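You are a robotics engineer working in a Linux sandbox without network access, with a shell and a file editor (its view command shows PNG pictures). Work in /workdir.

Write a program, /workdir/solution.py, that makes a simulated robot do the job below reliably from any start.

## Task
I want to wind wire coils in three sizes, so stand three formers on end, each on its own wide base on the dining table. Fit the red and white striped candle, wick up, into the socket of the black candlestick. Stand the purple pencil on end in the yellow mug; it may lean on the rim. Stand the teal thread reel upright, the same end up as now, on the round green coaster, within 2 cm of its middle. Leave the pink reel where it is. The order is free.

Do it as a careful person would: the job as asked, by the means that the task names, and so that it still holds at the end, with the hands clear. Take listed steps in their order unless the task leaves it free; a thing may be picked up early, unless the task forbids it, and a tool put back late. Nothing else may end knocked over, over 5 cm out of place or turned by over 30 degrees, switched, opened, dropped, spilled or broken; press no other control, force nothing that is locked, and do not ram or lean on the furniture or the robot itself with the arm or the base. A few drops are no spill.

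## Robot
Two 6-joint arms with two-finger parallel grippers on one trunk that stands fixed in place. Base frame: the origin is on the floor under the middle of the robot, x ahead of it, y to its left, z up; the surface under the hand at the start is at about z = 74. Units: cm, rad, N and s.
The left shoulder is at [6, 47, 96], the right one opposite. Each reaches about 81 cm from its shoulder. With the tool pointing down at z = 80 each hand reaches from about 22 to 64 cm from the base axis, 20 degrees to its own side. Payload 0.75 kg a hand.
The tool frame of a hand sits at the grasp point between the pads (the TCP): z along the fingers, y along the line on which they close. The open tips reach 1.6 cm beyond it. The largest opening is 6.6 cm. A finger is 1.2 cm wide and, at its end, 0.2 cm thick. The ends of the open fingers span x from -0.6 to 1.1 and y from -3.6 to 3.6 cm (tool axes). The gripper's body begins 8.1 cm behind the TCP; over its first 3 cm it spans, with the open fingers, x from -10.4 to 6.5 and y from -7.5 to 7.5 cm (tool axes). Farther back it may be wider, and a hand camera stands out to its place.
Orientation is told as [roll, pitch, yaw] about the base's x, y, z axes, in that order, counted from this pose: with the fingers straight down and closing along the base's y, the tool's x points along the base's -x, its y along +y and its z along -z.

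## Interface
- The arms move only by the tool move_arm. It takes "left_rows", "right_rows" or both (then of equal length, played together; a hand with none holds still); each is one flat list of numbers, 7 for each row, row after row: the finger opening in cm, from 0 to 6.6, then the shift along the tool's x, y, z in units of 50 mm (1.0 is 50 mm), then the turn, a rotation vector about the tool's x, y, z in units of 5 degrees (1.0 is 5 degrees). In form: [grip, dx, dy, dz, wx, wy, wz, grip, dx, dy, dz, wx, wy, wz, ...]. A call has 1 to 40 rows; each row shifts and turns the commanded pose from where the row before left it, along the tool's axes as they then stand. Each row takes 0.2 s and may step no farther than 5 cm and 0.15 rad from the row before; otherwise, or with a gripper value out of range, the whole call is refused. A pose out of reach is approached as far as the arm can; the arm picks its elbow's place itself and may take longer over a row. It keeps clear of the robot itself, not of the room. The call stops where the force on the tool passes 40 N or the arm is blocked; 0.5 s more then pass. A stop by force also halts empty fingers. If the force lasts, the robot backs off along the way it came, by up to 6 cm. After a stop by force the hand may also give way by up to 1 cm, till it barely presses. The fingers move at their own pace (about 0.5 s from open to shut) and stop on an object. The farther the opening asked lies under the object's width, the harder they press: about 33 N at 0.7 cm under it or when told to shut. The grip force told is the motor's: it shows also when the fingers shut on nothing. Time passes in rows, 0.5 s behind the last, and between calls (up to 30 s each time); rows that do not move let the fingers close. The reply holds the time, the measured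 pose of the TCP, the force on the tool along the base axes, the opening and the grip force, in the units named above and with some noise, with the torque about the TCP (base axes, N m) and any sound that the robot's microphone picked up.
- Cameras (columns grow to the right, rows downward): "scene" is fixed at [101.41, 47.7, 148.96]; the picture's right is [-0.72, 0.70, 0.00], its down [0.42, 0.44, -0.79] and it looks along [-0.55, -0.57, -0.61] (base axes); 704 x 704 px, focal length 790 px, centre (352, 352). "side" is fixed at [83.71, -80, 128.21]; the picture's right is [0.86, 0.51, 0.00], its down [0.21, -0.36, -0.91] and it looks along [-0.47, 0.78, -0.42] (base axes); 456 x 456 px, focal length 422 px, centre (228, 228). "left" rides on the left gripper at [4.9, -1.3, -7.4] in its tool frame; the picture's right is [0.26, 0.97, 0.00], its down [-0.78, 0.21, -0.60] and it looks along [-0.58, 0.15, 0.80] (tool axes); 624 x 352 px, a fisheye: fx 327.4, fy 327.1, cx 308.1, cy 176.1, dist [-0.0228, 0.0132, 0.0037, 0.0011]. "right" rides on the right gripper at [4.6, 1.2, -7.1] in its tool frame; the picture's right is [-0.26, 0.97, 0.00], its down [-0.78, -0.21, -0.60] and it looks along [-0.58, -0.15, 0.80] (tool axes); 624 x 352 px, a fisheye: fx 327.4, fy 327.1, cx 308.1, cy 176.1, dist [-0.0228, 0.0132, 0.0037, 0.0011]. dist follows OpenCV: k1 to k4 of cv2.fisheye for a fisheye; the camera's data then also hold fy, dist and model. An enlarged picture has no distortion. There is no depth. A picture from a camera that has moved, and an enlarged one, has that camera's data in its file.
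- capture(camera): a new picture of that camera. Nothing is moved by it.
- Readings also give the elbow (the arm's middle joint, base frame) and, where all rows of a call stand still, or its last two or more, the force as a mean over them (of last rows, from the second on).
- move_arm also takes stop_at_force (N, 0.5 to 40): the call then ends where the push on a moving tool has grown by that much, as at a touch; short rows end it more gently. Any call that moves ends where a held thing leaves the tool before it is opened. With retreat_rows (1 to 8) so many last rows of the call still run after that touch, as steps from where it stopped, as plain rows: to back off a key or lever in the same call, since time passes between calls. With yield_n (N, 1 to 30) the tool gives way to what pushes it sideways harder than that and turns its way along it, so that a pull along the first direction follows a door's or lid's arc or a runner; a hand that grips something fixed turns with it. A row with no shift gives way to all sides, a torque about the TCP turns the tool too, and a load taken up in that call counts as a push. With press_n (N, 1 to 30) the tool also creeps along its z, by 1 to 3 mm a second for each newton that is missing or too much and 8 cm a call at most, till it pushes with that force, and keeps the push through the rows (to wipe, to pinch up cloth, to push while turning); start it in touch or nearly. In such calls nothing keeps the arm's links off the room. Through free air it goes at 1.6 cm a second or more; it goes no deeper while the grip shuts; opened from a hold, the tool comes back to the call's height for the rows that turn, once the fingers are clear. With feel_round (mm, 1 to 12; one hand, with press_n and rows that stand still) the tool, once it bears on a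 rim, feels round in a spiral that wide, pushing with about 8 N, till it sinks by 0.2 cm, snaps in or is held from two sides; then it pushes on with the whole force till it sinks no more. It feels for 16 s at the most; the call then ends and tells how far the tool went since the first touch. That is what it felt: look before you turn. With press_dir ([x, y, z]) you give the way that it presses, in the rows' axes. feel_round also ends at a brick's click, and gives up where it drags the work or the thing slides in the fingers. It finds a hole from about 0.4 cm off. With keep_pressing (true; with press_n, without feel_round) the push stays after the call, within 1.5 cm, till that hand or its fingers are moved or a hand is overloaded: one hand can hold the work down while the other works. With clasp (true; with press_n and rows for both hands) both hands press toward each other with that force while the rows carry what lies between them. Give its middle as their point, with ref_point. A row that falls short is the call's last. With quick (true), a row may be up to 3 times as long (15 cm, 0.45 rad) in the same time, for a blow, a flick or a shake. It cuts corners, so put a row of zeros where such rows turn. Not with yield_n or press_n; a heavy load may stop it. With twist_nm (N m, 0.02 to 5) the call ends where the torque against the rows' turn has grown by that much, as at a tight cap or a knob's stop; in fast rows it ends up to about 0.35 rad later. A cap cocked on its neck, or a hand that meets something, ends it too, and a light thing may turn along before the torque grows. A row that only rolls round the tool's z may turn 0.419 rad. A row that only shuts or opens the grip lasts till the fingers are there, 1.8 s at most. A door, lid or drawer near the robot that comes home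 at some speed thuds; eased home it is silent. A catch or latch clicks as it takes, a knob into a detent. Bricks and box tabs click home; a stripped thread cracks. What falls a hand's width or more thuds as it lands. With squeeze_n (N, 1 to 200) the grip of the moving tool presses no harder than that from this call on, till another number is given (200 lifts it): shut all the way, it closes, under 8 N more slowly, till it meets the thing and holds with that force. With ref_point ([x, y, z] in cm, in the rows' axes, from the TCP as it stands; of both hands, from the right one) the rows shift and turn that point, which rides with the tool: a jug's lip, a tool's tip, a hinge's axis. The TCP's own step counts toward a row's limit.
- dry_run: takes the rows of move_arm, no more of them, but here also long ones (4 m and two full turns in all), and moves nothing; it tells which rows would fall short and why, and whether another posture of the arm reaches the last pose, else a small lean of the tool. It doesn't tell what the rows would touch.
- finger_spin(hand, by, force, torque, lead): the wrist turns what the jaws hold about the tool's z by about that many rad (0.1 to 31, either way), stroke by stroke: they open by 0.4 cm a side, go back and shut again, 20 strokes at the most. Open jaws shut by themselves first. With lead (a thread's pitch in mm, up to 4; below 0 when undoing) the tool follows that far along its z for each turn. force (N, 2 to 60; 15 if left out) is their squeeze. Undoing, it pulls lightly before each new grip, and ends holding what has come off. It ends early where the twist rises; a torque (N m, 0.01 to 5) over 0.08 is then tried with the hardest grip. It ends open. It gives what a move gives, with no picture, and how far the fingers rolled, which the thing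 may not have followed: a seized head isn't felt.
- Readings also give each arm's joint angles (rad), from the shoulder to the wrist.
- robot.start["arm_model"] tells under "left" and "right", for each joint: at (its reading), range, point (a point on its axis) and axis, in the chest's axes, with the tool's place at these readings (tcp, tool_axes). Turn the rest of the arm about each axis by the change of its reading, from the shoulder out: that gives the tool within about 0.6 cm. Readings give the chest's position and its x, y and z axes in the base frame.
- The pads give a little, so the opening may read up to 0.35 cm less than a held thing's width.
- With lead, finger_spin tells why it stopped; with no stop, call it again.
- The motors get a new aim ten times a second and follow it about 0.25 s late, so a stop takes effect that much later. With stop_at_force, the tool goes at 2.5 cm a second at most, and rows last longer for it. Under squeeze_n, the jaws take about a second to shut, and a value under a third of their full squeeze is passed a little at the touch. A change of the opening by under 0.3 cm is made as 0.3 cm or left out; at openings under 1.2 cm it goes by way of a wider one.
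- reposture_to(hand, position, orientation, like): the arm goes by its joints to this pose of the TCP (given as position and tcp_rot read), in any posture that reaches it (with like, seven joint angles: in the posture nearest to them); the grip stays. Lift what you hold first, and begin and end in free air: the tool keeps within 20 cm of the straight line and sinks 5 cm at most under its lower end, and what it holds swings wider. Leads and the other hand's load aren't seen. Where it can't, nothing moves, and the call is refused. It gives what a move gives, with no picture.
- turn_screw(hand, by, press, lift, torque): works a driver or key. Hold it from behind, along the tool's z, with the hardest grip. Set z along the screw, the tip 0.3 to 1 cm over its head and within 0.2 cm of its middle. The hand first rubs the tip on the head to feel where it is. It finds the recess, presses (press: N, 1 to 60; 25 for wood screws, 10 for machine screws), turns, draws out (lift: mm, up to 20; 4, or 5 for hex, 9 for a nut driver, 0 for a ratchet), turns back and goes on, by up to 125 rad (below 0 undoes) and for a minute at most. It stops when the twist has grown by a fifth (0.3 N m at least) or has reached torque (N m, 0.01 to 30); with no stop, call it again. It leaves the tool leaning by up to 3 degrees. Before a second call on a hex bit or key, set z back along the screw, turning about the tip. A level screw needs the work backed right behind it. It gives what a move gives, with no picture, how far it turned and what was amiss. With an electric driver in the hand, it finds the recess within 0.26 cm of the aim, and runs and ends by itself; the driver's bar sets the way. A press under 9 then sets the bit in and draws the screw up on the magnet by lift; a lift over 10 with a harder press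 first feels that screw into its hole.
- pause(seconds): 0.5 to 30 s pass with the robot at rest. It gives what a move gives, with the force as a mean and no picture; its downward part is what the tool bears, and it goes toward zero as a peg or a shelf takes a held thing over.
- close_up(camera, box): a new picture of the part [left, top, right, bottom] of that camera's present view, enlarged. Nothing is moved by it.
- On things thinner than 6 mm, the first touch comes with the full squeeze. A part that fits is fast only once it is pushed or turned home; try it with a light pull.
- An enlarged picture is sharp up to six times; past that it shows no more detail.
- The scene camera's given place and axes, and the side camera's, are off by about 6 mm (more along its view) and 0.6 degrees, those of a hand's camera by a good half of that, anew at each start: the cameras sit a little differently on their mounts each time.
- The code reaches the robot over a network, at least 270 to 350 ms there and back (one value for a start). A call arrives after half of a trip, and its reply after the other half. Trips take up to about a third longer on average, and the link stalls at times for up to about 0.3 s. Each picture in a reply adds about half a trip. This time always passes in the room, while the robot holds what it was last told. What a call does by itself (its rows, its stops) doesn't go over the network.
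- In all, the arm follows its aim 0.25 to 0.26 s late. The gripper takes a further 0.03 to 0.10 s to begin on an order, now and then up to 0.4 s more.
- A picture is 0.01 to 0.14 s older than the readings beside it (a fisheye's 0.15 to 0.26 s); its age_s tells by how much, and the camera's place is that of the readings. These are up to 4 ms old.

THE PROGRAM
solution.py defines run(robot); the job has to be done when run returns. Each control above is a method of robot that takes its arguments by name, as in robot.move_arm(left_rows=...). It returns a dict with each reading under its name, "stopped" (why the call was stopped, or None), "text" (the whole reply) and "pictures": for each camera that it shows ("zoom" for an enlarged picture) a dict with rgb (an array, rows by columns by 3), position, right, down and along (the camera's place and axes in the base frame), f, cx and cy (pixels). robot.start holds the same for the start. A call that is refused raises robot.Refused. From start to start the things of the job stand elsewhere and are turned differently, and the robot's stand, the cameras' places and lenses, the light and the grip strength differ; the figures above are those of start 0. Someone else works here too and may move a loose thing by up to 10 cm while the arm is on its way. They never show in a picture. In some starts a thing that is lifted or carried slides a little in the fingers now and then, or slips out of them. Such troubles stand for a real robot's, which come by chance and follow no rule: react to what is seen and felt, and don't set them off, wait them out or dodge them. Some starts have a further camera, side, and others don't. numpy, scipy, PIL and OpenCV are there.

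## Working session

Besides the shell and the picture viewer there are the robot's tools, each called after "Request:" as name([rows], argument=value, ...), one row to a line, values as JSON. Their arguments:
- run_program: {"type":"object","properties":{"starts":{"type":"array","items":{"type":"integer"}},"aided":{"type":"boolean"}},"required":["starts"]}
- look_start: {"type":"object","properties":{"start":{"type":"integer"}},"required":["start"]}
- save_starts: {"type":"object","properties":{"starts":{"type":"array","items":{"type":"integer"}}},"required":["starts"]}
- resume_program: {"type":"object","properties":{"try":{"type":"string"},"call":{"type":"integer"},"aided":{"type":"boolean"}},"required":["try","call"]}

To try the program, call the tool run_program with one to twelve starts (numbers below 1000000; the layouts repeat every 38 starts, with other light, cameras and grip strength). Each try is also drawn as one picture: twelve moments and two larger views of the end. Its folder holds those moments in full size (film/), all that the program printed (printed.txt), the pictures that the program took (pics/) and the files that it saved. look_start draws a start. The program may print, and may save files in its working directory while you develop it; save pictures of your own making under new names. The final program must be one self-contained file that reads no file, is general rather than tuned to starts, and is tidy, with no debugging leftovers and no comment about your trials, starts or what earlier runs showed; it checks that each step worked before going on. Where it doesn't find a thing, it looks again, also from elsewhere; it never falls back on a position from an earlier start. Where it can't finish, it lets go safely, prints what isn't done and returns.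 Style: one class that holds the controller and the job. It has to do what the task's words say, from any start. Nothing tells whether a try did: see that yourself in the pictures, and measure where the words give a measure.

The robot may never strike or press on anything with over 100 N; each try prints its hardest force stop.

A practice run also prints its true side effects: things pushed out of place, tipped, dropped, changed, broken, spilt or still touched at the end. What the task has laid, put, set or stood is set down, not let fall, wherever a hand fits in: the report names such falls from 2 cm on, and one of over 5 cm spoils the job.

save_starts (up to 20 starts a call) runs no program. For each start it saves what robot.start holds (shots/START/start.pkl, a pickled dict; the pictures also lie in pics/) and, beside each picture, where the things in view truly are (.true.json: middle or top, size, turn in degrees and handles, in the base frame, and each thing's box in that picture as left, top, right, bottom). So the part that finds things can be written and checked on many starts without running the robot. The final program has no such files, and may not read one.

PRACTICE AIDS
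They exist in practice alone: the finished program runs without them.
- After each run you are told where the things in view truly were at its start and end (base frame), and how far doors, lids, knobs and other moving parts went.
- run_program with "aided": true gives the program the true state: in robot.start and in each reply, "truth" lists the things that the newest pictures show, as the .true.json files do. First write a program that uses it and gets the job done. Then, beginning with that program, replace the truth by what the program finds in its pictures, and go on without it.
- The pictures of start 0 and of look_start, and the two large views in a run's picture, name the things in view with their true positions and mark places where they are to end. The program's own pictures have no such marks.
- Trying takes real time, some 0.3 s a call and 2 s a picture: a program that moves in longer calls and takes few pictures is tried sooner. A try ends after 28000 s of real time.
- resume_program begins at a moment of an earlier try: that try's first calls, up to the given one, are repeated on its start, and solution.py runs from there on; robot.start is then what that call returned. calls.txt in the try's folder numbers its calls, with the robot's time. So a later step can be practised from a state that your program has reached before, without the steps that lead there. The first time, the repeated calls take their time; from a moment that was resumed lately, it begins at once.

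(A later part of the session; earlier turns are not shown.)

```bash
cd /workdir; cat src/c_geometry.py src/e_arm.py src/f_grasp.py; cat dev/hooks.py
```

```text
# ---------------------------------------------------------------------------- geometry

def shape_of(profile):
    """A profile as arrays; its centre is the middle of its coloured part."""
    heights, radii, colours = (np.array(column) for column in zip(*profile))
    coloured = colours[:-1] != ''
    return Record(h=heights, r=radii, colour=max(colours), coloured=coloured,
                  length=heights.max(), radius=radii.max(),
                  centre=(heights[:-1][coloured].min() + heights[1:][coloured].max()) / 2)


SHAPES = {name: shape_of(profile) for name, profile in PROFILES.items()}


def length(v):
    return np.sqrt((v * v).sum(-1))


def unit(v):
    return v / np.maximum(length(v), 1e-12)[..., None]


def heading(angle):
    return np.stack([np.cos(angle), np.sin(angle), np.zeros_like(angle)], -1)


def circle(count):
    return np.linspace(0, 2 * np.pi, count, endpoint=False)


def plane(x_range, y_range, step, z):
    x, y = np.meshgrid(np.arange(*x_range, step), np.arange(*y_range, step))
    return np.dstack([x, y, np.full(x.shape, z)])


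def rotation(vector):
    angle = length(vector)[..., None, None]
    cross = np.cross(np.eye(3), unit(vector)[..., None, :])
    return np.eye(3) + np.sin(angle) * cross + (1 - np.cos(angle)) * cross @ cross


def frame(turn, origin):
    """Rotations and origins as homogeneous matrices."""
    frames = np.zeros((*np.broadcast_shapes(turn.shape[:-2], origin.shape[:-1]), 4, 4))
    frames[..., :3, :3], frames[..., :3, 3], frames[..., 3, 3] = turn, origin, 1
    return frames


def turned(frames, vectors):
    return (frames[..., :3, :3] @ vectors[..., None])[..., 0]


def placed(frames, points):
    return turned(frames, points) + frames[..., :3, 3]


def shifted(frames, shifts):
    return frame(frames[..., :3, :3], frames[..., :3, 3] + shifts)


def thing_at(name, centre, axis):
    return Record(name=name, shape=SHAPES[name], centre=centre, axis=unit(axis))


def thing_on(name, foot, axis):
    return thing_at(name, foot + SHAPES[name].centre * unit(axis), axis)


def carried(frames, thing):
    return thing_at(thing.name, placed(frames, thing.centre), turned(frames, thing.axis))


def along(thing, h):
    """The points at heights h on a thing's axis."""
    return thing.centre + np.multiply.outer(np.subtract(h, thing.shape.centre), thing.axis)


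def rest_height(shape, upright):
    """How high a thing's centre is when it stands or lies."""
    return shape.centre if upright else 0.97 * shape.radius


def cylinder_gap(points, a, b, radius):
    """Distance of points from the cylinder between a and b; negative inside."""
    offset = points - (a + b) / 2
    h = np.abs((offset * unit(b - a)).sum(-1))
    side, end = np.sqrt(np.abs(length(offset) ** 2 - h * h)) - radius, h - length(b - a) / 2
    return np.where((side > 0) & (end > 0), np.hypot(side, end), np.maximum(side, end))


def climb(score, dimensions, stages, rng):
    """Search at random, from zero on and in ever smaller steps, for the highest score."""
    best = np.zeros((1, dimensions))
    for size, count in stages:
        steps = size * rng.normal(size=(count, dimensions))
        trials = np.vstack([best, best[rng.integers(len(best), size=count)] + steps])
        best = trials[np.argsort(-score(trials))[:1 + count // 40]]
    return best[0]


# ---------------------------------------------------------------------------- the arms

def other_hand(hand):
    return 'left' if hand == 'right' else 'right'


def arm_at(hand, joints, errors=np.zeros(15)):
    """Shoulder, elbow, wrist and tool frame of an arm with these errors."""
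    angles = (joints + errors[..., :6])[..., None] * JOINT_AXES
    waist, raised, bent, rolled, pitched, spun = np.moveaxis(rotation(angles), -3, 0)
    upper = waist @ raised
    lower = upper @ bent
    tool = lower @ rolled @ pitched @ spun
    shoulder = SHOULDERS[hand] + errors[..., 6:9]
    elbow = shoulder + UPPER_ARM * upper[..., 2]
    wrist = elbow + FOREARM * lower[..., 2]
    return Record(shoulder=shoulder, elbow=elbow, wrist=wrist,
                  tool=frame(tool, wrist + turned(tool, HAND * UP + errors[..., 9:12])))


def joints_for(hand, tool, errors=np.zeros(15)):
    """The joints that give these tool frames; the elbow comes out straight beyond the reach."""
    reach = placed(tool, -HAND * UP - errors[9:12]) - SHOULDERS[hand] - errors[6:9]
    cosine = (length(reach) ** 2 - UPPER_ARM ** 2 - FOREARM ** 2) / (2 * UPPER_ARM * FOREARM)
    bend = np.arccos(np.clip(cosine, -1, 1))
    waist = np.arctan2(reach[..., 1], reach[..., 0])
    raised = (np.arctan2(length(reach[..., :2]), reach[..., 2])
              - np.arctan2(FOREARM * np.sin(bend), UPPER_ARM + FOREARM * np.cos(bend)))
    wrist = (rotation(np.multiply.outer(-raised - bend, LEFT))
             @ rotation(np.multiply.outer(-waist, UP)) @ tool[..., :3, :3])
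    return np.stack([waist, raised, bend, np.arctan2(wrist[..., 1, 2], wrist[..., 0, 2]),
                     np.arccos(np.clip(wrist[..., 2, 2], -1, 1)),
                     np.arctan2(wrist[..., 2, 1], -wrist[..., 2, 0])], -1) - errors[:6]


def strain(joints):
    """How awkward postures are; very large beyond the joints' ranges."""
    margin = np.minimum(joints - LOWEST, HIGHEST - joints)
    near = np.maximum(1 - margin / [0.3, 0.1, 0.4, 0.4, 0.35, 0.3], 0)
    return ((near ** 2).sum(-1) + 0.03 * (joints[..., 3] ** 2 + joints[..., 5] ** 2)
            + BARRED * (margin.min(-1) < 0))


def read_tool(reply, hand):
    """A hand's tool frame as the robot reads it."""
    turn = Rotation.from_euler('xyz', reply[f'{hand}_tcp_rot']).as_matrix() @ FINGERS_DOWN
    return frame(turn, np.array(reply[f'{hand}_position']))


def hand_span(tool):
    """Points around the fingertips, for comparing tool frames in both place and turn."""
    return placed(tool, 3 * np.eye(3))


def hand_balls(opening):
    """Balls that cover the gripper's body and then its fingers, in tool axes."""
    finger = FINGER_BALLS + [0, opening / 2, 0, 0]
    return np.vstack([BODY_BALLS, finger, finger * [1, -1, 1, 1]])


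def approach_opening(thing):
    return 2 * thing.shape.radius + (1.5 if thing.name in RODS else 2.0)


def grasps_of(thing):
    """Ways to pinch a thing: the tool frames, and how much each is to be avoided."""
    shape, upright = thing.shape, thing.axis[2] > 0.7
    bearing = np.arctan2(thing.axis[1], thing.axis[0])
    heights = {'candle': [17.5], 'pencil': [3.2, 12.5]}.get(thing.name, [2.7 if upright else 2.3])
    yaw, roll, pitch, h = np.array(list(product(
        circle(24) if upright else [bearing, bearing + np.pi],
        [0] if upright else np.linspace(-0.3, 0.3, 7), np.linspace(-1, 1, 11), heights))).T
    slope = 0 if upright else -np.arcsin(thing.axis[2]) * np.cos(yaw - bearing)
    level = rotation(np.outer(roll, AHEAD)) @ rotation(np.outer(pitch, LEFT)) @ FINGERS_DOWN
    turns = rotation(np.outer(yaw, UP)) @ rotation(np.outer(slope, LEFT)) @ level
    # The fingers go as deep as the lowest corner of their tips allows over the table.
    lowest = TIP * level[:, 2, 2] - np.abs(level[:, 2, :2]) @ [0.5, approach_opening(thing) / 2]
    room = (h if upright else shape.radius) - min(0.25 * shape.radius, 0.2)
    depth = np.maximum((lowest + room) / level[:, 2, 2], 0.4)
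    cost = 0.6 * pitch ** 2 + 12 * roll ** 2 + 3 * np.maximum(depth - 0.9, 0) ** 2
    return (frame(turns, along(thing, h) - depth[:, None] * turns[:, :, 2]),
            cost + BARRED * (depth > TIP))


def end_frame(held):
    """The tool frame as seen from the lower end of a held thing, whose axis is then z."""
    ends = along(held, [0, held.shape.length])
    if held.name == 'pencil':
        ends = ends[np.argsort(-length(ends))]
    up = unit(ends[1] - ends[0])
    across = unit(LEFT - up[1] * up)
    turn = np.array([np.cross(across, up), across, up])
    return frame(turn, -turn @ ends[0])


def seats_in(holder, job):
    """Frames for the lower end of a thing that is set into its holder, from all sides."""
    turns = (rotation(np.outer(circle(36), UP))[:, None]
             @ rotation(np.outer(np.unique([-job.lean, job.lean]), LEFT))).reshape(-1, 3, 3)
    aside = (job.rim - job.floor) / 2 * turns[:, :, 2] * [1, 1, 0]
    return frame(turns, along(holder, job.floor) - aside)


def guesses_in(holder, name):
    """Poses in which a thing comes to rest in its holder."""
    floor = along(holder, JOBS[name].floor)
    if name != 'pencil':
        return [thing_on(name, floor, UP)]
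    leaning = [thing_on(name, floor - 2.2 * way, UP + 0.6 * way) for way in heading(circle(6))]
    return leaning + [thing_on(name, along(one, one.shape.length), -one.axis) for one in leaning]


def bulk_of(thing):
    """Cylinders (both ends, radius) that cover a thing; a mug's handle may be on any side."""
    parts = {'candlestick': [(0, 1.6, 4.5), (0, 22.2, 1.8)], 'mug': [(0, 9.3, 4.1), (2, 8, 7)]}
    return [(*along(thing, [low, high]), radius) for low, high, radius
            in parts.get(thing.name, [(0, thing.shape.length, thing.shape.radius)])]


def crowding(gap, wanted):
    return 3 * np.maximum(1 - gap / wanted, 0) ** 2


def damped(misfit):
    """Weigh a misfit down by how large its first row is, so that a false one does no harm."""
    return misfit / np.sqrt(1 + misfit[0] @ misfit[0] / 12)


def unknowns(expected, spread):
    """Values for the adjustment to find."""
    return Record(x=np.array(expected, float), expected=np.array(expected, float), spread=spread)




# ================================================================ development hooks
import pickle as _pk, time as _tm, traceback as _tb
np.set_printoptions(precision=2, suppress=True, linewidth=220)
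_T0 = _tm.time()
import builtins as _bi, io as _io
_LOG = _io.StringIO()
_ECHO = [False]


def print(*a, **k):
    _bi.print(*a, file=_LOG)
    if _ECHO[0] or str(a[0]).startswith(('Trouble', 'Not in', 'All three', 'calls')):
        _bi.print(' '.join(map(str, a))[:220 if _ECHO[0] else 110])


class Recorder:
    def __init__(s, robot):
        s._r, s.Refused, s.log, s.n, s.t = robot, robot.Refused, [], 0, 0.0
        s.start = dict(robot.start)
        s.start['pictures'] = {k: v for k, v in robot.start['pictures'].items() if not (NO_SIDE and k == 'side')}
        s.truth = s.start.get('truth')
        s.log.append(('start', {}, s._thin(s.start)))

    def _thin(s, r):
        r = dict(r)
        r['pictures'] = {k: {a: b for a, b in v.items() if a != 'rgb'} for k, v in r.get('pictures', {}).items()}
        return r

    def __getattr__(s, name):
        def call(**k):
            s.n += 1
            try:
                r = getattr(s._r, name)(**k)
            except s.Refused as e:
                s.log.append((name, k, e))
                raise
            s.log.append((name, k, s._thin(r)))
            s.t = r.get('time', s.t)
            s.truth = r.get('truth') or s.truth
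            s.last = r
            for key in r:
                if 'sound' in key.lower() or 'heard' in key.lower():
                    print('   SOUND', key, r[key])
            return r
        return call


_depth = [0]


def _say(job, *a):
    print(f'[{job.robot.n:3d} {job.robot.t:5.0f}s]' + ' ' * _depth[0], *a, flush=True)


def _wrap(name, before=None, after=None):
    f = getattr(Job, name, None)
    if f is None:
        return

    def g(self, *a, **k):
        if before:
            before(self, *a, **k)
        _depth[0] += 1
        try:
            r = f(self, *a, **k)
        finally:
            _depth[0] -= 1
        if after:
            try:
                after(self, r, *a, **k)
            except Exception:
                _tb.print_exc()
        return r
    setattr(Job, name, g)


for _n in ('step', 'pick', 'place', 'release', 'put_aside', 'survey', 'lower'):
    _wrap(_n, lambda self, *a, _n=_n, **k: _say(self, _n.upper(), *[x for x in a if isinstance(x, str)]))


def _tracked(self, r, shots, names, *a, **k):
    for sh in shots:
        _say(self, 'saw', sh.camera, ' '.join(f'{s.stay.name[:2]}{s.stay.name[-1]}:{s.support:.2f}/{s.shown:.1f}/m{s.misfit:.1f}' for s in sh.sightings if s.stay.name in names))


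def _state(self, r, *a, **k):
    for n, st in self.stays.items():
        t = self.thing(n)
        _say(self, f'  {n:12s} mid {along(t, t.shape.length / 2)} axis {t.axis.round(3).tolist()} hand {st.hand} facing {st.facing:.1f}' + (' MISSING' if n in self.missing else ''))
    _say(self, '  level', self.level.round(2))


def _errors(self, r, *a, **k):
    for n, e in self.errors.items():
        _say(self, '  err', n, np.where(np.asarray(e.spread) < 0.1, np.degrees(e.x), e.x))
    _say(self, '  mounts', {h: (np.median(m, 0), np.ptp(m, axis=0)) for h, m in self.mounts.items() if m})


def _reached(self, r, hand, tool, *a, **k):
    now = self.arm(hand).tool
    _say(self, 'reach', hand, tool[:3, 3], 'err', (now - tool)[:3, 3], 'deg', Rotation.from_matrix(now[:3, :3] @ tool[:3, :3].T).as_rotvec(degrees=True), 'F', self.robot.last.get(hand + '_ft_force'), 'w', self.width[hand])


def _watched(self, r, name, *a, **k):
    t, h, job = self.thing(name), self.thing(JOBS[name].holder), JOBS[name]
    ends = along(t, [0, t.shape.length])
    _say(self, 'watched: end-floor', ends[ends[:, 2].argmin()] - along(h, job.floor), 'axis', t.axis.round(3).tolist(), 'load', self.stays[name].x.round(3).tolist())


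MOVES = []
_wrap('follow', lambda self, hand, path, *a, **k: MOVES.append(dict(n=self.robot.n, hand=hand, path=path, a=a, k=k, load=getattr(self.load(hand), 'name', None))),
      lambda self, r, hand, *a, **k: MOVES[-1].update(q=self.joints[hand], **{n: np.array(v) for n, v in vars(self.drives[hand]).items()}))
_wrap('track', None, _tracked)
_wrap('search', lambda self, shots, name, *a, **k: _say(self, 'search', name))
_wrap('survey', None, _state)
_wrap('reach', None, _reached)
_wrap('watch', None, _watched)
_wrap('grip', None, lambda self, r, hand, o, *a, **k: _say(self, 'grip', hand, o, '->', self.width[hand]))
_wrap('travel', None, lambda self, r, hand, goal, *a, **k: _say(self, 'travel', hand, goal, 'err mrad', ((self.joints[hand] - goal) * 1000).round(0), 'tcp', self.arm(hand).tool[:3, 3]))
_wrap('begin_stay', lambda self, t, shift, turn, hand=None, **k: _say(self, 'stay', t.name, t.centre, t.axis, shift, hand) if not hand else None)


def run(robot):
    global JOB
    rec = Recorder(robot)
    _ECHO[0] = type(robot).__name__ == 'Fake'
    try:
        JOB = Job(rec)
        JOB.run()
        _errors(JOB, None)
    except Exception:
        _tb.print_exc(file=__import__('sys').stdout)
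    finally:
        print('calls', rec.n, 'robot time', rec.t, 'real', round(_tm.time() - _T0), 'cpu', round(_tm.process_time()))
        if type(robot).__name__ != 'Fake':
            open('log.txt', 'w').write(_LOG.getvalue())
            _pk.dump(MOVES, open('moves.pkl', 'wb'))
            _pk.dump([(a, b, c if isinstance(c, dict) else str(c)) for a, b, c in rec.log], open('log.pkl', 'wb'))
```

```bash
cd /workdir; cat src/d_vision.py; ls runs/008_start5; cat runs/008_start5/printed.txt; tail -5 runs/008_start5/calls.txt
```

```text
# ---------------------------------------------------------------------------- pictures

def view_of(picture):
    """A picture with its camera, and with its colours balanced so that the table is white."""
    rgb = picture['rgb'].astype(np.float32) / 255
    axes = Rotation.from_matrix([picture['right'], picture['down'], picture['along']])
    view = Record(size=np.array(rgb.shape[1::-1]), eye=np.array(picture['position']),
                  axes=axes.as_matrix(), centre=np.array([picture['cx'], picture['cy']]) - 0.5,
                  f=np.array([picture['f'], picture.get('fy', picture['f'])]),
                  dist=picture['dist'] if picture.get('model') == 'fisheye' else None, hand=None)
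    table = sample(rgb, project(view, plane((25, 75), (-70, 70), 1, TABLE))).reshape(-1, 3)
    pale = table[(table.max(1) > 0.5) & (table.min(1) > 0.72 * table.max(1))]
    view.rgb = rgb / (np.median(pale, axis=0) if len(pale) > 20 else 0.9)
    view.hsv = cv2.cvtColor(cv2.GaussianBlur(view.rgb, (0, 0), 0.7), cv2.COLOR_RGB2HSV)
    view.dbg = []  # DEV
    return view


def corrected(view, move):
    """The view with its camera moved."""
    return Record(**vars(view) | dict(eye=placed(move, view.eye), axes=turned(move, view.axes)))


def colour_mask(view, colour):
    (h0, h1), (s0, s1), (v0, v1) = COLOURS[colour]
    hue, saturation, value = cv2.split(view.hsv)
    mask = (((hue - h0) % 360 <= h1 - h0) & (saturation >= s0) & (saturation <= s1)
            & (value >= v0) & (value <= v1))
    if colour == 'yellow':
        # The glaze mirrors the table, but the rim is always yellower than what is around it.
        # The yellow ring on the green coaster is left out.
        around = cv2.GaussianBlur(np.dstack([saturation * value, colour_mask(view, 'green')]),
                                  (0, 0), max(4, view.f[0] / 150))
        mask &= (saturation * value > around[..., 0] + 0.02) & (around[..., 1] < 0.2)
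    return mask.astype(np.float32)


def project(view, points):
    local = (points - view.eye) @ view.axes.T
    plane = local[..., :2] / np.maximum(local[..., 2:], 1e-3)
    if view.dist is not None:
        angle = np.arctan(length(plane))[..., None]
        plane = unit(plane) * angle * np.polyval([*view.dist[::-1], 1], angle ** 2)
    return view.centre + view.f * plane


def in_picture(view, pixels):
    return np.all((pixels >= 4) & (pixels <= view.size - 5), axis=-1)


def sample(image, pixels):
    """Image values at a two-dimensional array of pixels; zero outside the picture."""
    grid = np.clip(pixels, -9, 9999).astype(np.float32)
    return cv2.remap(image, grid[..., 0], grid[..., 1], cv2.INTER_LINEAR)


def first_hit(thing, eye, targets):
    """For rays from the eye through the targets (at 1): depth and segment of the first hit."""
    shape = thing.shape
    start, rays = eye - along(thing, 0), targets - eye
    h0, dh = start @ thing.axis, (rays @ thing.axis)[:, None]
    slope = np.diff(shape.r) / np.diff(shape.h)
    r0, dr = shape.r[:-1] + slope * (h0 - shape.h[:-1]), slope * dh
    a = (rays ** 2).sum(1)[:, None] - dh ** 2 - dr ** 2 + 1e-9
    b = (rays @ start)[:, None] - h0 * dh - r0 * dr
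    square = b ** 2 - a * (start @ start - h0 ** 2 - r0 ** 2)
    depth = (np.multiply.outer([-1, 1], np.sqrt(np.abs(square))) - b) / a
    share = (h0 + depth * dh - shape.h[:-1]) / np.diff(shape.h)
    depth = np.where((square >= 0) & (share >= 0) & (share <= 1) & (depth > 0), depth, np.inf)
    return depth.min(axis=(0, 2)), depth.min(0).argmin(1)


def shows_colour(thing, eye, targets):
    depth, segment = first_hit(thing, eye, targets)
    return np.isfinite(depth) & thing.shape.coloured[segment]


def behind_fingers(view, points):
    """Which points a hand's own fingers hide from its camera."""
    if view.hand is None:
        return np.zeros(len(points), bool)
    eye, rays = view.hand.eye, (points - view.eye) @ view.axes.T @ view.hand.axes
    z = np.arange(FINGER_SECTIONS[0, 0], TIP, 0.2)
    share = (z - eye[2]) / rays[:, 2:]
    x, y = eye[0] + share * rays[:, :1], np.abs(eye[1] + share * rays[:, 1:2]) - view.hand.width / 2
    x0, x1, y0, y1 = (np.interp(z, FINGER_SECTIONS[:, 0], edge) for edge in FINGER_SECTIONS.T[1:])
    return ((share > 0) & (share < 1) & (x0 < x) & (x < x1) & (y0 < y) & (y < y1)).any(1)


def in_sight(view, points, others):
    """Which points lie in the picture, behind neither the fingers nor the other things."""
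    return np.all([in_picture(view, project(view, points)), ~behind_fingers(view, points),
                   *(first_hit(other, view.eye, points)[0] > 0.995 for other in others)], axis=0)


def outline(thing, eye, step):
    """Points that bound a thing's colour as seen from the eye, with their outward normals.

    The third result tells which of them lie on a flank rather than on a ring.
    """
    shape, to_eye = thing.shape, eye - along(thing, 0)
    side = unit(np.cross(thing.axis, to_eye))
    front = np.cross(side, thing.axis)
    points, tangents, flank = [], [], []
    for h, r in zip(shape.h, shape.r):
        angle = circle(int(2 * np.pi * r / step))[:, None]
        points.append(along(thing, h) + r * (np.cos(angle) * front + np.sin(angle) * side))
        tangents.append(np.cos(angle) * side - np.sin(angle) * front)
        flank += [False] * len(angle)
    for i, sign in product(np.flatnonzero(shape.coloured), (-1, 1)):
        dh, dr = shape.h[i + 1] - shape.h[i], shape.r[i + 1] - shape.r[i]
        cosine = (shape.r[i] + dr / dh * (to_eye @ thing.axis - shape.h[i])) / (to_eye @ front)
        if abs(cosine) < 1:
            out = cosine * front + sign * np.sqrt(1 - cosine ** 2) * side
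            line = unit(dh * thing.axis + dr * out)
            steps = np.arange(step / 2, np.hypot(dh, dr), step)[:, None]
            points.append(along(thing, shape.h[i]) + shape.r[i] * out + steps * line)
            tangents.append(np.tile(line, (len(steps), 1)))
            flank += [True] * len(steps)
    points = np.vstack(points)
    normals = unit(np.cross(np.vstack(tangents), points - eye))
    sense = (shows_colour(thing, eye, points - 0.003 * normals).astype(int)
             - shows_colour(thing, eye, points + 0.003 * normals))
    keep = sense != 0
    return points[keep], (normals * sense[:, None])[keep], np.array(flank)[keep]


def match_colour(view, mask, guess, shift, turn, others, rng):
    """Move the guess, by about shift and turn or by whole stripes, onto its colour."""
    shape, eye = guess.shape, view.eye
    sight = unit(guess.centre - eye)
    side = unit(np.cross(guess.axis, sight))
    scatter = 2 * (np.outer(np.arange(600), [0.7549, 0.5698]) % 1) - 1
    probes = (along(guess, np.linspace(2 * shape.centre - shape.length, shape.length, 600))
              + (1.2 * shape.radius + 0.3) * scatter @ [side, np.cross(sight, side)])
    depth, segment = first_hit(guess, eye, probes)
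    hit = np.isfinite(depth)
    probes[hit] = eye + (probes[hit] - eye) * depth[hit, None]
    inside = hit & shape.coloured[segment]
    around = ~inside * (1 + hit)
    inside, around = inside / max(inside.sum(), 1), around / around.sum()
    bare = colour_mask(view, 'pale') * (1 - mask)
    shown = in_sight(view, probes, others)
    pivot = probes[shown].mean(0) if shown.any() else guess.centre

    def moves(trials):
        turns = rotation(turn * trials[..., 3:])
        return frame(turns, pivot - turns @ pivot + shift * trials[..., :3])

    def cover(frames):
        pixels = project(view, placed(frames[:, None], probes))
        return sample(mask, pixels) @ (inside - around) - 0.3 * sample(bare, pixels) @ inside

    move = moves(climb(lambda trials: cover(moves(trials)) - 0.01 * length(trials) ** 2, 6,
                       [(0.6, 500), (0.25, 250), (0.1, 200), (0.04, 150)], rng))
    stripes = np.arange(-2, 3)
    slides = move @ shifted(np.eye(4), np.outer(STRIPE * stripes, guess.axis))
    return carried(slides[np.argmax(cover(slides) - 0.025 * np.abs(stripes))], guess)


def find_edges(view, mask, pixels, normals, reach, sheen):
    """How far along each normal the thing ends, to a fraction of a pixel; nan if nowhere.

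    An edge counts if the thing's colour shows within sheen pixels inside it and not outside.
    """
    offsets = np.arange(-reach - sheen - 2, reach + 5.1, 0.5)
    lines = pixels[:, None] + offsets[:, None] * normals[:, None]
    coloured = uniform_filter1d(sample(mask, lines), 4, axis=1)
    inner = maximum_filter1d(coloured, 2 * sheen + 1, axis=1, origin=sheen)
    colours = sample(view.rgb, lines)
    change = np.roll(colours, -2, axis=1) - np.roll(colours, 2, axis=1)
    strength = length(change) * inner * (1 - np.roll(coloured, -6, axis=1))
    score = np.where(np.abs(offsets) <= reach, strength * (1 - 0.4 * np.abs(offsets) / reach), -1)
    rows, coarse = np.arange(len(pixels))[:, None], score.argmax(1)[:, None]
    window = coarse + np.arange(-5, 6)
    slope = (np.diff(colours[rows, window], axis=1) * unit(change[rows, coarse])).sum(2)
    weight = np.maximum(slope - 0.4 * slope.max(1, keepdims=True), 0) + 1e-9
    edge = (weight * (offsets[window][:, 1:] - 0.25)).sum(1) / weight.sum(1)
    clear = strength[rows, coarse][:, 0] > 0.07
    return np.where(clear & in_picture(view, pixels + edge[:, None] * normals), edge, np.nan)


def measure(view, guess, shift, turn, others, rng):
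    """Fit a thing's outline near a guess that is good to about shift and turn.

    Gives a sighting: the fitted thing, the information on its centre and axis, and the share
    of its outline that the picture supports. Gives None where the thing does not show.
    """
    shape, eye = guess.shape, view.eye
    mask = colour_mask(view, shape.colour)
    thing = matched = match_colour(view, mask, guess, shift, turn, others, rng)
    pixel = length(thing.centre - eye) / view.f[0]
    noise = np.hypot(0.35 * pixel, 0.008 + 0.005 * shape.radius)
    # Blur and facets make rings and flanks look a little larger or smaller than they are.
    swell = np.hypot(0.4 * pixel, [0.01, 0.02])
    prior = np.r_[np.full(3, 1 / shift), np.full(3, 1 / turn), 1 / swell] ** 2
    for reach in (0.4, 0.25, 0.12, 0.06, 0.06):
        points, normals, flank = outline(thing, eye, max(1.5 * pixel, 0.07))
        shown = in_sight(view, points, others)
        if shown.sum() < 15:
            return None
        points, normals, flank = points[shown], normals[shown], flank[shown]
        pixels = project(view, points)
        stretch = (project(view, points + 0.01 * normals) - pixels) / 0.01
        gaps = find_edges(view, mask, pixels, unit(stretch), int(reach / pixel) + 3,
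                          int(min(0.3 * shape.radius, 0.5) / pixel) + 3) / length(stretch)
        found, gaps = np.isfinite(gaps), np.nan_to_num(gaps)
        jacobian = np.column_stack([
            normals, np.cross(np.cross(points - thing.centre, normals), thing.axis),
            ~flank, flank])
        pull = np.r_[matched.centre - thing.centre, guess.axis - thing.axis, 0, 0]
        step = np.zeros(8)
        for tolerance in np.geomspace(max(reach / 2, noise), max(reach / 8, noise), 4):
            misfit = np.abs(gaps - jacobian @ step)
            weights = found / (1 + (misfit / (2 * tolerance)) ** 2) ** 2 / (3 * noise) ** 2
            normal = jacobian.T @ (weights[:, None] * jacobian)
            step = np.linalg.solve(normal + np.diag(prior),
                                   jacobian.T @ (weights * gaps) + prior * pull)
        thing = thing_at(thing.name, thing.centre + step[:3], thing.axis + step[3:6])
    agree = found & (misfit < 2.5 * noise)
    if agree.mean() < 0.33 or agree.sum() < max(12, 0.12 * len(shown)):
        return None
    information = normal[:6, :6] - normal[:6, 6:] @ np.linalg.solve(
        normal[6:, 6:] + np.diag(prior[6:]), normal[6:, :6])
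    view.__dict__.setdefault('dbg', []).append((pixels, agree, found))  # DEV
    return Record(thing=thing, information=information, support=agree.mean(), shown=shown.mean())


def facing(view, rod):
    """Area of cream that speaks for a rod's ends lying this way round rather than the other."""
    shape = rod.shape
    side = unit(np.cross(rod.axis, rod.centre - view.eye))
    probes = (along(rod, np.arange(-3, shape.length + 3, 0.1))[:, None]
              + np.arange(-shape.radius, shape.radius, 0.1)[:, None] * side)
    cream = sample(colour_mask(view, 'cream'), project(view, probes)).ravel()
    this, other = (np.isfinite(first_hit(way, view.eye, probes.reshape(-1, 3))[0])
                   for way in (rod, thing_at(rod.name, rod.centre, -rod.axis)))
    return 0.01 * (cream[this].sum() - cream[other].sum())


@cache
def top_views(name):
    """The axes that a thing can have on the table, and a matching filter for each."""
    count = 36 if name in RODS else 6
    axes = heading(circle(2 * count)[:count]) if name in RODS or 'reel' in name else [UP]
    half = CELL * (45 if name == 'candle' else 27)
    probes = plane((-half, half + CELL / 2), (-half, half + CELL / 2), CELL, 0)
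    filters = []
    for axis in axes:
        inside = shows_colour(thing_at(name, np.zeros(3), axis), 999 * UP + 1, probes.reshape(-1, 3))
        inside = inside.reshape(probes.shape[:2]).astype(np.float32)
        around = cv2.dilate(inside, np.ones((7, 7))) - inside
        filters.append(inside / inside.sum() - around / around.sum())
    return axes, filters


def guesses_on_table(view, name, level):
    """Poses on the table at which the thing's colour shows in its shape, the likeliest first."""
    shape, (axes, filters) = SHAPES[name], top_views(name)
    height = 0.6 if name == 'candlestick' else rest_height(shape, name not in RODS)
    grid = plane((5, 100), (-115, 115), CELL, level + height)
    plan = sample(colour_mask(view, shape.colour), project(view, grid))
    matches = np.array([cv2.filter2D(plan, -1, one) for one in filters])
    best = matches.max(0)
    for _ in range(4):
        row, column = np.unravel_index(best.argmax(), best.shape)
        if best[row, column] < 0.2:
            return
        lying = axes[matches[:, row, column].argmax()]
        for axis in [UP, lying] if 'reel' in name else [lying]:
            rise = rest_height(shape, axis[2] > 0.7) - height
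            yield thing_at(name, grid[row, column] + rise * UP, axis)
        best[length(grid - grid[row, column]) < 5] = 0


def find_fingers(view, rng):
    """How far a hand's camera sits from its given place, from a view (in tool axes) of the
    open fingers. Gives a list of that shift, empty where they do not stand out."""
    points, normals = [], []
    for side, edge in product((1, -1), (0, 1, 3)):
        a, b = FINGER[edge:edge + 2] * [1, side, 1]
        points.append(np.linspace(a, b, 14)[1:-1])
        normals.append(side * unit(np.cross(b - a, points[-1] - view.eye)))
    points, normals = np.vstack(points), np.vstack(normals)
    light = np.clip(cv2.GaussianBlur(view.rgb.max(2), (0, 0), 1), 0.3, 0.7) / 0.4

    def contrast(shifts):
        seen = points - shifts[:, None]
        return np.mean([sample(light, project(view, seen + reach * normals))
                        - sample(light, project(view, seen - reach * normals))
                        for reach in (0.03, 0.1, 0.3)], axis=(0, 2))

    shift = climb(contrast, 3, [(0.4, 900), (0.2, 400), (0.1, 300), (0.04, 200), (0.015, 200)], rng)
    return [shift] if contrast(shift[None])[0] > 0.6 else []


calls.txt
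film
film.png
pics
printed.txt
solution.py
Trouble: the pencil or the mug has shifted.
112 255.2 s move_arm
113 255.5 s capture
114 256.1 s capture
115 256.6 s capture
116 260.8 s move_arm
```

View /workdir/runs/008_start5/film.png

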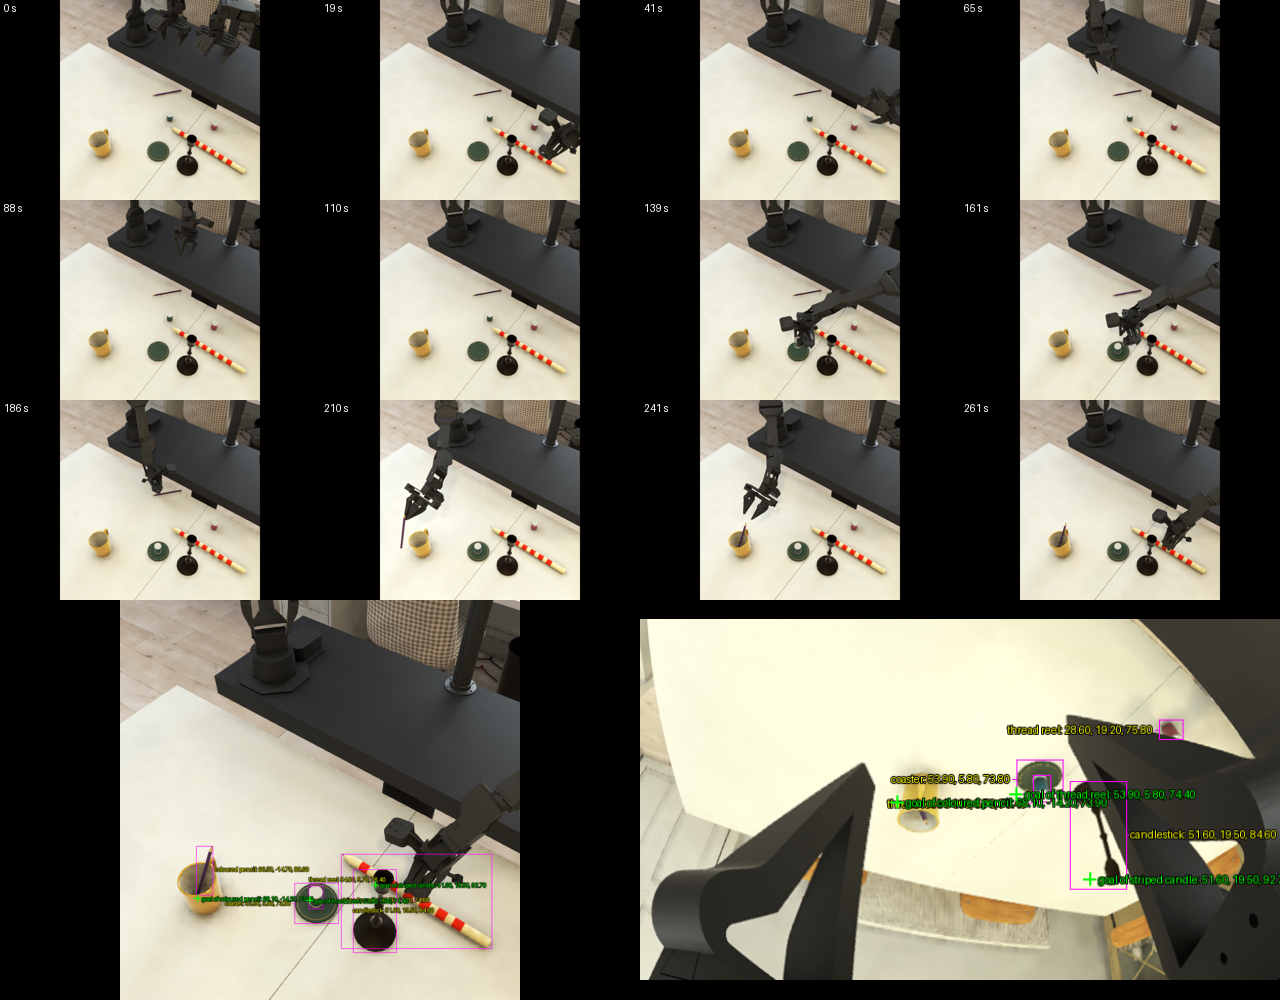

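```bash
cd /workdir; cat runs/008_start5/calls.txt | tr '\n' ';'; ls runs/008_start5/pics | tail -20; free -m; cat /sys/fs/cgroup/memory.max /sys/fs/cgroup/memory.peak /sys/fs/cgroup/memory.events 2>/dev/null; dmesg 2>/dev/null | tail
```

```text
1 0.2 s capture;2 0.8 s capture;3 9.5 s move_arm;4 13.3 s move_arm;5 13.7 s capture;6 19.4 s move_arm;7 19.8 s capture;8 28.7 s move_arm;9 29.1 s capture;10 35.5 s move_arm;11 41.1 s move_arm;12 41.4 s capture;13 50.5 s move_arm;14 50.8 s capture;15 56.9 s move_arm;16 61.8 s move_arm;17 65.2 s move_arm;18 65.6 s capture;19 74.0 s move_arm;20 74.3 s capture;21 79.2 s move_arm;22 79.6 s capture;23 87.6 s move_arm;24 94.5 s move_arm;25 94.8 s capture;26 101.8 s move_arm;27 102.1 s capture;28 109.5 s move_arm;29 114.6 s move_arm;30 114.9 s capture;31 115.4 s capture;32 116.0 s capture;33 119.6 s move_arm;34 121.6 s move_arm;35 122.0 s capture;36 124.3 s move_arm;37 126.2 s move_arm;38 126.5 s capture;39 128.9 s move_arm;40 130.6 s move_arm;41 132.6 s move_arm;42 135.7 s move_arm;43 139.3 s move_arm;44 139.6 s close_up;45 140.2 s close_up;46 140.7 s capture;47 143.7 s move_arm;48 145.5 s move_arm;49 145.8 s close_up;50 146.4 s close_up;51 146.9 s capture;52 149.3 s move_arm;53 151.3 s move_arm;54 151.7 s close_up;55 152.2 s close_up;56 152.7 s capture;57 155.1 s move_arm;58 157.6 s move_arm;59 160.7 s move_arm;60 161.0 s capture;61 161.6 s capture;62 162.1 s capture;63 171.1 s move_arm;64 176.3 s move_arm;65 176.6 s capture;66 177.2 s capture;67 177.7 s capture;68 181.6 s move_arm;69 183.6 s move_arm;70 183.9 s capture;71 186.3 s move_arm;72 188.2 s move_arm;73 188.5 s capture;74 190.9 s move_arm;75 192.5 s move_arm;76 194.6 s move_arm;77 197.6 s move_arm;78 203.1 s move_arm;79 203.4 s close_up;80 204.0 s close_up;81 204.5 s capture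;82 205.7 s capture;83 206.2 s capture;84 206.7 s capture;85 209.8 s move_arm;86 210.2 s capture;87 210.7 s capture;88 211.2 s capture;89 215.0 s move_arm;90 215.3 s close_up;91 215.8 s close_up;92 216.4 s capture;93 219.2 s move_arm;94 221.0 s move_arm;95 221.3 s close_up;96 221.9 s close_up;97 222.4 s capture;98 224.9 s move_arm;99 226.9 s move_arm;100 230.4 s move_arm;101 232.0 s move_arm;102 232.4 s close_up;103 232.9 s close_up;104 233.4 s capture;105 235.9 s move_arm;106 237.6 s move_arm;107 240.7 s move_arm;108 241.0 s capture;109 241.5 s capture;110 242.1 s capture;111 250.8 s move_arm;112 255.2 s move_arm;113 255.5 s capture;114 256.1 s capture;115 256.6 s capture;116 260.8 s move_arm;120_right.json
120_right.png
125_zoom.json
125_zoom.png
126_zoom.json
126_zoom.png
127_right.json
127_right.png
132_scene.json
132_scene.png
133_side.json
133_side.png
134_right.json
134_right.png
138_scene.json
138_scene.png
139_side.json
139_side.png
140_left.json
140_left.png
               total        used        free      shared  buff/cache   available
Mem:            3984         312        3714          13         163        3672
Swap:              0           0           0
```

```bash
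cd /workdir/dev; cat lg.sh; cat show.py | head -40; cat replay.py; grep -n "PLACE candle" ../runs/008_start11/log.txt | head -2; awk '/PLACE candle/{f=1} f' ../runs/008_start11/log.txt | cut -c1-230 | head -70
```

```text
#!/bin/bash
# lg.sh RUN FROM_PATTERN NLINES
f=/workdir/runs/$1/log.txt; [ -f $f ] || f=/workdir/runs/$1/printed.txt
grep -v -E " err (scene|side|left|right)| mid \[|level|mounts" $f | sed -E 's/np.float64\(//g; s/(\.[0-9]{3})[0-9]+\)?/\1/g; s/namespace//; s/  +/ /g' | awk -v p="$2" '$0~p{f=1} f' | head -${3:-60} | cut -c1-190
# show.py RUN n1 n2 ... : pictures of these calls (raw)
import sys,glob,os,pickle,cv2,numpy as np
def files(run):
    d=f'/workdir/runs/{run}'; L=pickle.load(open(d+'/log.pkl','rb'))
    F=iter(sorted((f for f in glob.glob(d+'/pics/*.png') if '/000_' not in f),key=lambda f:int(os.path.basename(f).split('_')[0])))
    return {i:next(F) for i,l in enumerate(L) if i and isinstance(l[2],dict) and l[2]['pictures']}
def tile(im,w,h):
    k=min(w/im.shape[1],h/im.shape[0]); im=cv2.resize(im,None,fx=k,fy=k,interpolation=cv2.INTER_AREA)[:h,:w]; o=np.zeros((h,w,3),'u1'); o[:im.shape[0],:im.shape[1]]=im; return o
def grid(ims,path='/workdir/out/a.png'):
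    wide=all(i.shape[1]>i.shape[0] for i in ims); w,h=(520,294) if wide else (520,520)
    ims=[tile(i,w,h) for i in ims]; n=min(3,len(ims)); ims+=[ims[0]*0]*(-len(ims)%n)
    cv2.imwrite(path,np.vstack([np.hstack(ims[i:i+n]) for i in range(0,len(ims),n)]))
if __name__=='__main__':
    ims=[]
    for a in sys.argv[1:]:
        if 'start' in a: F=files(a)
        else: ims.append(cv2.putText(cv2.imread(F[int(a)]),a,(5,25),0,.8,(0,0,255),2))
    grid(ims)
# replay a recorded try: its own solution.py (default) or the present src, up to a call number
import sys,glob,pickle,json,numpy as np,os
from PIL import Image
class End(BaseException): pass
class Fake:
    replay=True
    class Refused(Exception): pass
    def __init__(s,run,stop=None):
        s.dir=f'/workdir/runs/{run}'; s.L=pickle.load(open(s.dir+'/log.pkl','rb')); s.i=0; s.stop=stop
        s.files=iter(sorted((f for f in glob.glob(s.dir+'/pics/*.png') if '/000_' not in f),key=lambda f:int(os.path.basename(f).split('_')[0]))); s.start=s.get(0)
    def get(s,i):
        r=s.L[i][2]
        if isinstance(r,str): raise s.Refused(r)
        r=dict(r); r['pictures']={k:dict(v,rgb=np.array(Image.open(next(s.files) if i else f'{s.dir}/pics/000_{k}.png'))) for k,v in r['pictures'].items()}
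        return r
    def __getattr__(s,name):
        def call(**k):
            s.i+=1
            if s.i>=len(s.L) or (s.stop and s.i>s.stop): raise End()
            if s.L[s.i][0]!=name or s.L[s.i][1].get('camera')!=k.get('camera'): print('DIVERGED at',s.i,name,k.get('camera'),s.L[s.i][0]); raise End()
            return s.get(s.i)
        return call
def replay(run,stop=None,current=False,quiet=True,patch=None):
    import io,contextlib
    if current:
        src=''.join(open(f).read() for f in sorted(glob.glob('/workdir/src/[a-x]_*.py')))+'\nNO_SIDE=False\n'+open('/workdir/dev/hooks.py').read()
    else: src=open(f'/workdir/runs/{run}/solution.py').read()
    fn=f'/workdir/out/rep_{os.getpid()}.py'; open(fn,'w').write(src)
    G={}; exec(compile(src,fn,'exec'),G)
    G['ALL']=[]; f=G['Job'].shot
    def shot(self,*a,**k):
        r=f(self,*a,**k); r.n=self.robot.n; G['ALL'].append(r); return r
    G['Job'].shot=shot
    if patch: patch(G)
    G['FAKE']=Fake(run,stop)
    with contextlib.redirect_stdout(io.StringIO()) if quiet else contextlib.nullcontext():
        try: G['run'](G['FAKE'])
        except End: pass
    os.remove(fn)
    return G
if __name__=='__main__':
    replay(sys.argv[1],int(sys.argv[2]) if len(sys.argv)>2 and sys.argv[2].isdigit() else None,'cur' in sys.argv,False)
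242:[121   294s]  PLACE candle
337:[169   358s]  PLACE candle
[121   294s]  PLACE candle
[121   294s]   travel left [-0.8  -0.25  1.6   0.    1.6   0.  ] err mrad [ -6. -18.   1.   5.   4.  -3.] tcp [ 23.55  29.58 112.96]
[122   302s]   travel right [ 0.41  0.75  0.93 -1.76  1.53 -1.41] err mrad [-0. -0. -8. 17. -3. -8.] tcp [ 61.37 -43.23 119.21]
[122   302s]   LOWER candle
[125   302s]     saw scene cae:0.65/1.0/m1.2 cak:0.92/1.0/m0.4
[125   302s]     saw side cae:0.86/1.0/m1.2 cak:0.89/1.0/m0.7
[125   302s]     saw right cae:0.85/0.4/m1.4
[125   302s]    watched: end-floor [0.05 0.34 7.86] axis [0.01, -0.029, 1.0] load [1.083, -0.04, 1.167, 0.978, 0.002, 0.21]
[126   306s]    reach right [ 61.18 -43.1  116.83] err [ 0.02 -0.18 -0.15] deg [0.72 0.24 0.29] F [-1.4, -1.6, 3.6] w 2.01
      offset namespace(aside=np.float64(0.06436220094675575), height=np.float64(5.342004172943447), askew=np.float64(0.013241274965594829))
[127   308s]    reach right [ 61.18 -43.1  115.53] err [ 0.01 -0.07  0.03] deg [ 0.29 -0.12 -0.04] F [2.0, 0.3, 4.1] w 2.01
      offset namespace(aside=np.float64(0.04772947665107379), height=np.float64(4.231163210864267), askew=np.float64(0.005496045518325119))
[130   308s]     saw scene cae:0.61/1.0/m0.9 cak:0.92/1.0/m0.4
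[130   308s]     saw side cae:0.86/1.0/m0.8 cak:0.88/1.0/m0.8
[130   308s]     saw right cae:0.86/0.4/m0.9
[130   308s]    watched: end-floor [0.03 0.03 4.23] axis [-0.002, -0.006, 1.0] load [1.091, -0.022, 1.153, 0.978, 0.002, 0.21]
[131   312s]    reach right [ 61.21 -43.11 114.93] err [ 0.02 -0.04  0.  ] deg [ 0.36 -0.03 -0.03] F [3.2, -0.9, 4.2] w 2.01
      offset namespace(aside=np.float64(0.06968243232503846), height=np.float64(3.5959901069564495), askew=np.float64(0.006297407214981544))
[132   314s]    reach right [ 61.21 -43.11 113.13] err [-0.15  0.14  0.59] deg [-0.57 -0.56 -0.15] F [2.7, 0.5, 7.7] w 2.01
      offset namespace(aside=np.float64(0.036802793330063636), height=np.float64(2.40458197830435), askew=np.float64(0.013890306765305224))
[133   316s]    reach right [ 61.21 -43.11 111.18] err [-0.35  0.1   2.49] deg [-1.5  -2.64  0.19] F [9.3, 6.5, 20.2] w 2.01
      offset namespace(aside=np.float64(0.5691298177941269), height=np.float64(2.411093150275505), askew=np.float64(0.0530469778687458))
[134   319s]    reach right [ 61.21 -43.11 111.18] err [-0.35  0.08  2.5 ] deg [-1.56 -2.74  0.2 ] F [-5.7, 0.1, 22.5] w 2.01
      offset namespace(aside=np.float64(0.6156053510208778), height=np.float64(2.4235444234489734), askew=np.float64(0.055050296700880554))
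[135   321s]    reach right [ 61.21 -43.11 111.18] err [-0.36 -0.01  2.29] deg [-0.81 -2.59  0.3 ] F [0.8, 4.0, 27.5] w 2.01
      offset namespace(aside=np.float64(0.4977170544133522), height=np.float64(2.1868695859857894), askew=np.float64(0.04736455652148738))
[136   323s]    reach right [ 61.21 -43.11 111.18] err [-0.36 -0.06  2.02] deg [-0.52 -2.38  0.41] F [0.2, 3.2, 31.9] w 2.01
      offset namespace(aside=np.float64(0.4269524783794163), height=np.float64(1.9139389336909858), askew=np.float64(0.04249650712530813))
[139   323s]     saw scene cae:0.58/1.0/m1.1 cak:0.89/1.0/m0.3
[139   323s]     saw side cae:0.86/1.0/m1.1 cak:0.88/1.0/m0.8
[139   323s]     saw right cae:0.86/0.4/m0.9
[139   323s]    watched: end-floor [ 0.03 -0.06  2.43] axis [-0.024, 0.003, 1.0] load [1.613, -0.046, 1.234, 0.975, -0.01, 0.223]
[140   328s]    reach right [ 61.23 -43.15 110.64] err [-0.21 -0.05  1.14] deg [-0.5  -1.22  0.1 ] F [-5.3, 0.6, 30.8] w 2.01
      offset namespace(aside=np.float64(0.24558147469380762), height=np.float64(1.0094744775052789), askew=np.float64(0.02295348245811062))
[141   329s]    reach right [ 61.23 -43.15 110.64] err [-0.08  0.    0.72] deg [-0.69 -0.76  0.04] F [-13.5, -3.1, 28.4] w 2.01
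      offset namespace(aside=np.float64(0.24809863692872322), height=np.float64(0.5909537514909147), askew=np.float64(0.01793534396406632))
[142   331s]    reach right [ 61.23 -43.15 110.64] err [0.01 0.05 0.68] deg [-0.71 -0.57  0.26] F [-9.5, -1.4, 30.6] w 2.01
      offset namespace(aside=np.float64(0.24394506759369905), height=np.float64(0.5490997049096364), askew=np.float64(0.01591599356466811))
[143   333s]    reach right [ 61.23 -43.15 110.64] err [0.   0.05 0.6 ] deg [-0.66 -0.61  0.43] F [-8.2, -2.8, 30.4] w 2.01
      offset namespace(aside=np.float64(0.23550731087215834), height=np.float64(0.4655313850457645), askew=np.float64(0.01570552522227552))
[146   333s]     saw scene cae:0.60/1.0/m1.0 cak:0.89/1.0/m0.5
[146   333s]     saw side cae:0.81/1.0/m1.0 cak:0.90/1.0/m0.7
[146   333s]     saw right cae:0.87/0.4/m2.3
[146   333s]    watched: end-floor [ 0.05 -0.1   2.44] axis [-0.006, 0.017, 1.0] load [3.57, -0.095, 1.557, 0.975, -0.015, 0.221]
[147   338s]    reach right [ 61.29 -43.25 108.67] err [-0.06  0.11  0.49] deg [-0.39 -0.65  0.16] F [-11.2, -2.9, 28.8] w 2.01
      offset namespace(aside=np.float64(0.11026129235664484), height=np.float64(0.3475372181601273), askew=np.float64(0.013291156355750438))
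[148   340s]    reach right [ 61.29 -43.25 108.67] err [-0.02  0.13  0.45] deg [-0.37 -0.51  0.32] F [-7.6, 0.5, 29.3] w 2.01
      offset namespace(aside=np.float64(0.12112100603943939), height=np.float64(0.30536067804895595), askew=np.float64(0.011021024155787318))
[149   341s]    reach right [ 61.29 -43.25 108.67] err [-0.02  0.12  0.45] deg [-0.35 -0.53  0.32] F [-1.6, 1.3, 28.2] w 2.01
      offset namespace(aside=np.float64(0.12443997196397638), height=np.float64(0.305278719397748), askew=np.float64(0.011100318692522782))
[150   343s]    reach right [ 61.29 -43.25 108.67] err [-0.02  0.09  0.31] deg [-0.45 -0.33  0.41] F [1.1, 4.3, 29.7] w 2.01
      offset namespace(aside=np.float64(0.07424394955774086), height=np.float64(0.1706776242742194), askew=np.float64(0.009806632371295773))
[153   343s]     saw scene cae:0.66/1.0/m0.5 cak:0.90/1.0/m0.6
[153   343s]     saw side cae:0.82/1.0/m0.7 cak:0.88/1.0/m0.6
[153   343s]     saw right cae:0.78/0.5/m127.1
[153   343s]    watched: end-floor [ 0.08 -0.04  2.41] axis [-0.014, 0.018, 1.0] load [5.799, -0.094, 1.85, 0.978, -0.013, 0.208]
[154   348s]    reach right [ 61.37 -43.35 106.44] err [-0.02 -0.01  1.16] deg [-0.58 -1.42  0.25] F [-1.1, 0.7, 34.1] w 1.97
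      offset namespace(aside=np.float64(0.3196275511245151), height=np.float64(1.0268348051954348), askew=np.float64(0.026769836858904834))
[155   350s]    reach right [ 61.37 -43.35 106.44] err [-0.02 -0.01  1.16] deg [-0.58 -1.42  0.25] F [-9.3, -3.4, 33.9] w 1.97
      offset namespace(aside=np.float64(0.3196275511245151), height=np.float64(1.0268348051954348), askew=np.float64(0.026769836858904834))
[156   352s]    reach right [ 61.37 -43.35 106.44] err [-0.04  0.15  1.14] deg [-0.78 -1.23  0.39] F [-6.0, -1.1, 32.6] w 1.97
      offset namespace(aside=np.float64(0.2304512931736584), height=np.float64(1.005437673087684), askew=np.float64(0.025403735496086276))
[157   354s]    reach right [ 61.37 -43.35 106.44] err [-0.05  0.2   1.14] deg [-0.98 -1.19  0.43] F [-5.4, -0.1, 33.0] w 1.97
      offset namespace(aside=np.float64(0.22163016232023422), height=np.float64(1.0059921868708983), askew=np.float64(0.02691314191686756))
[160   354s]     saw scene cae:0.71/1.0/m1.2 cak:0.88/1.0/m0.7
[160   354s]     saw side cae:0.80/1.0/m0.8 cak:0.88/1.0/m0.8
[160   354s]     saw right cae:0.95/0.3/m2.6
[160   354s]    watched: end-floor [ 0.07 -0.11  2.42] axis [-0.013, 0.033, 0.999] load [7.208, -0.212, 2.005, 0.98, -0.026, 0.198]
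[161   358s]    reach right [ 61.4  -43.41 105.03] err [0.09 0.29 0.08] deg [-0.46 -0.03  0.75] F [0.4, 5.6, 30.2] w 1.73
      offset namespace(aside=np.float64(0.23268507255499474), height=np.float64(-0.0678256305147329), askew=np.float64(0.007972480336021817))
```

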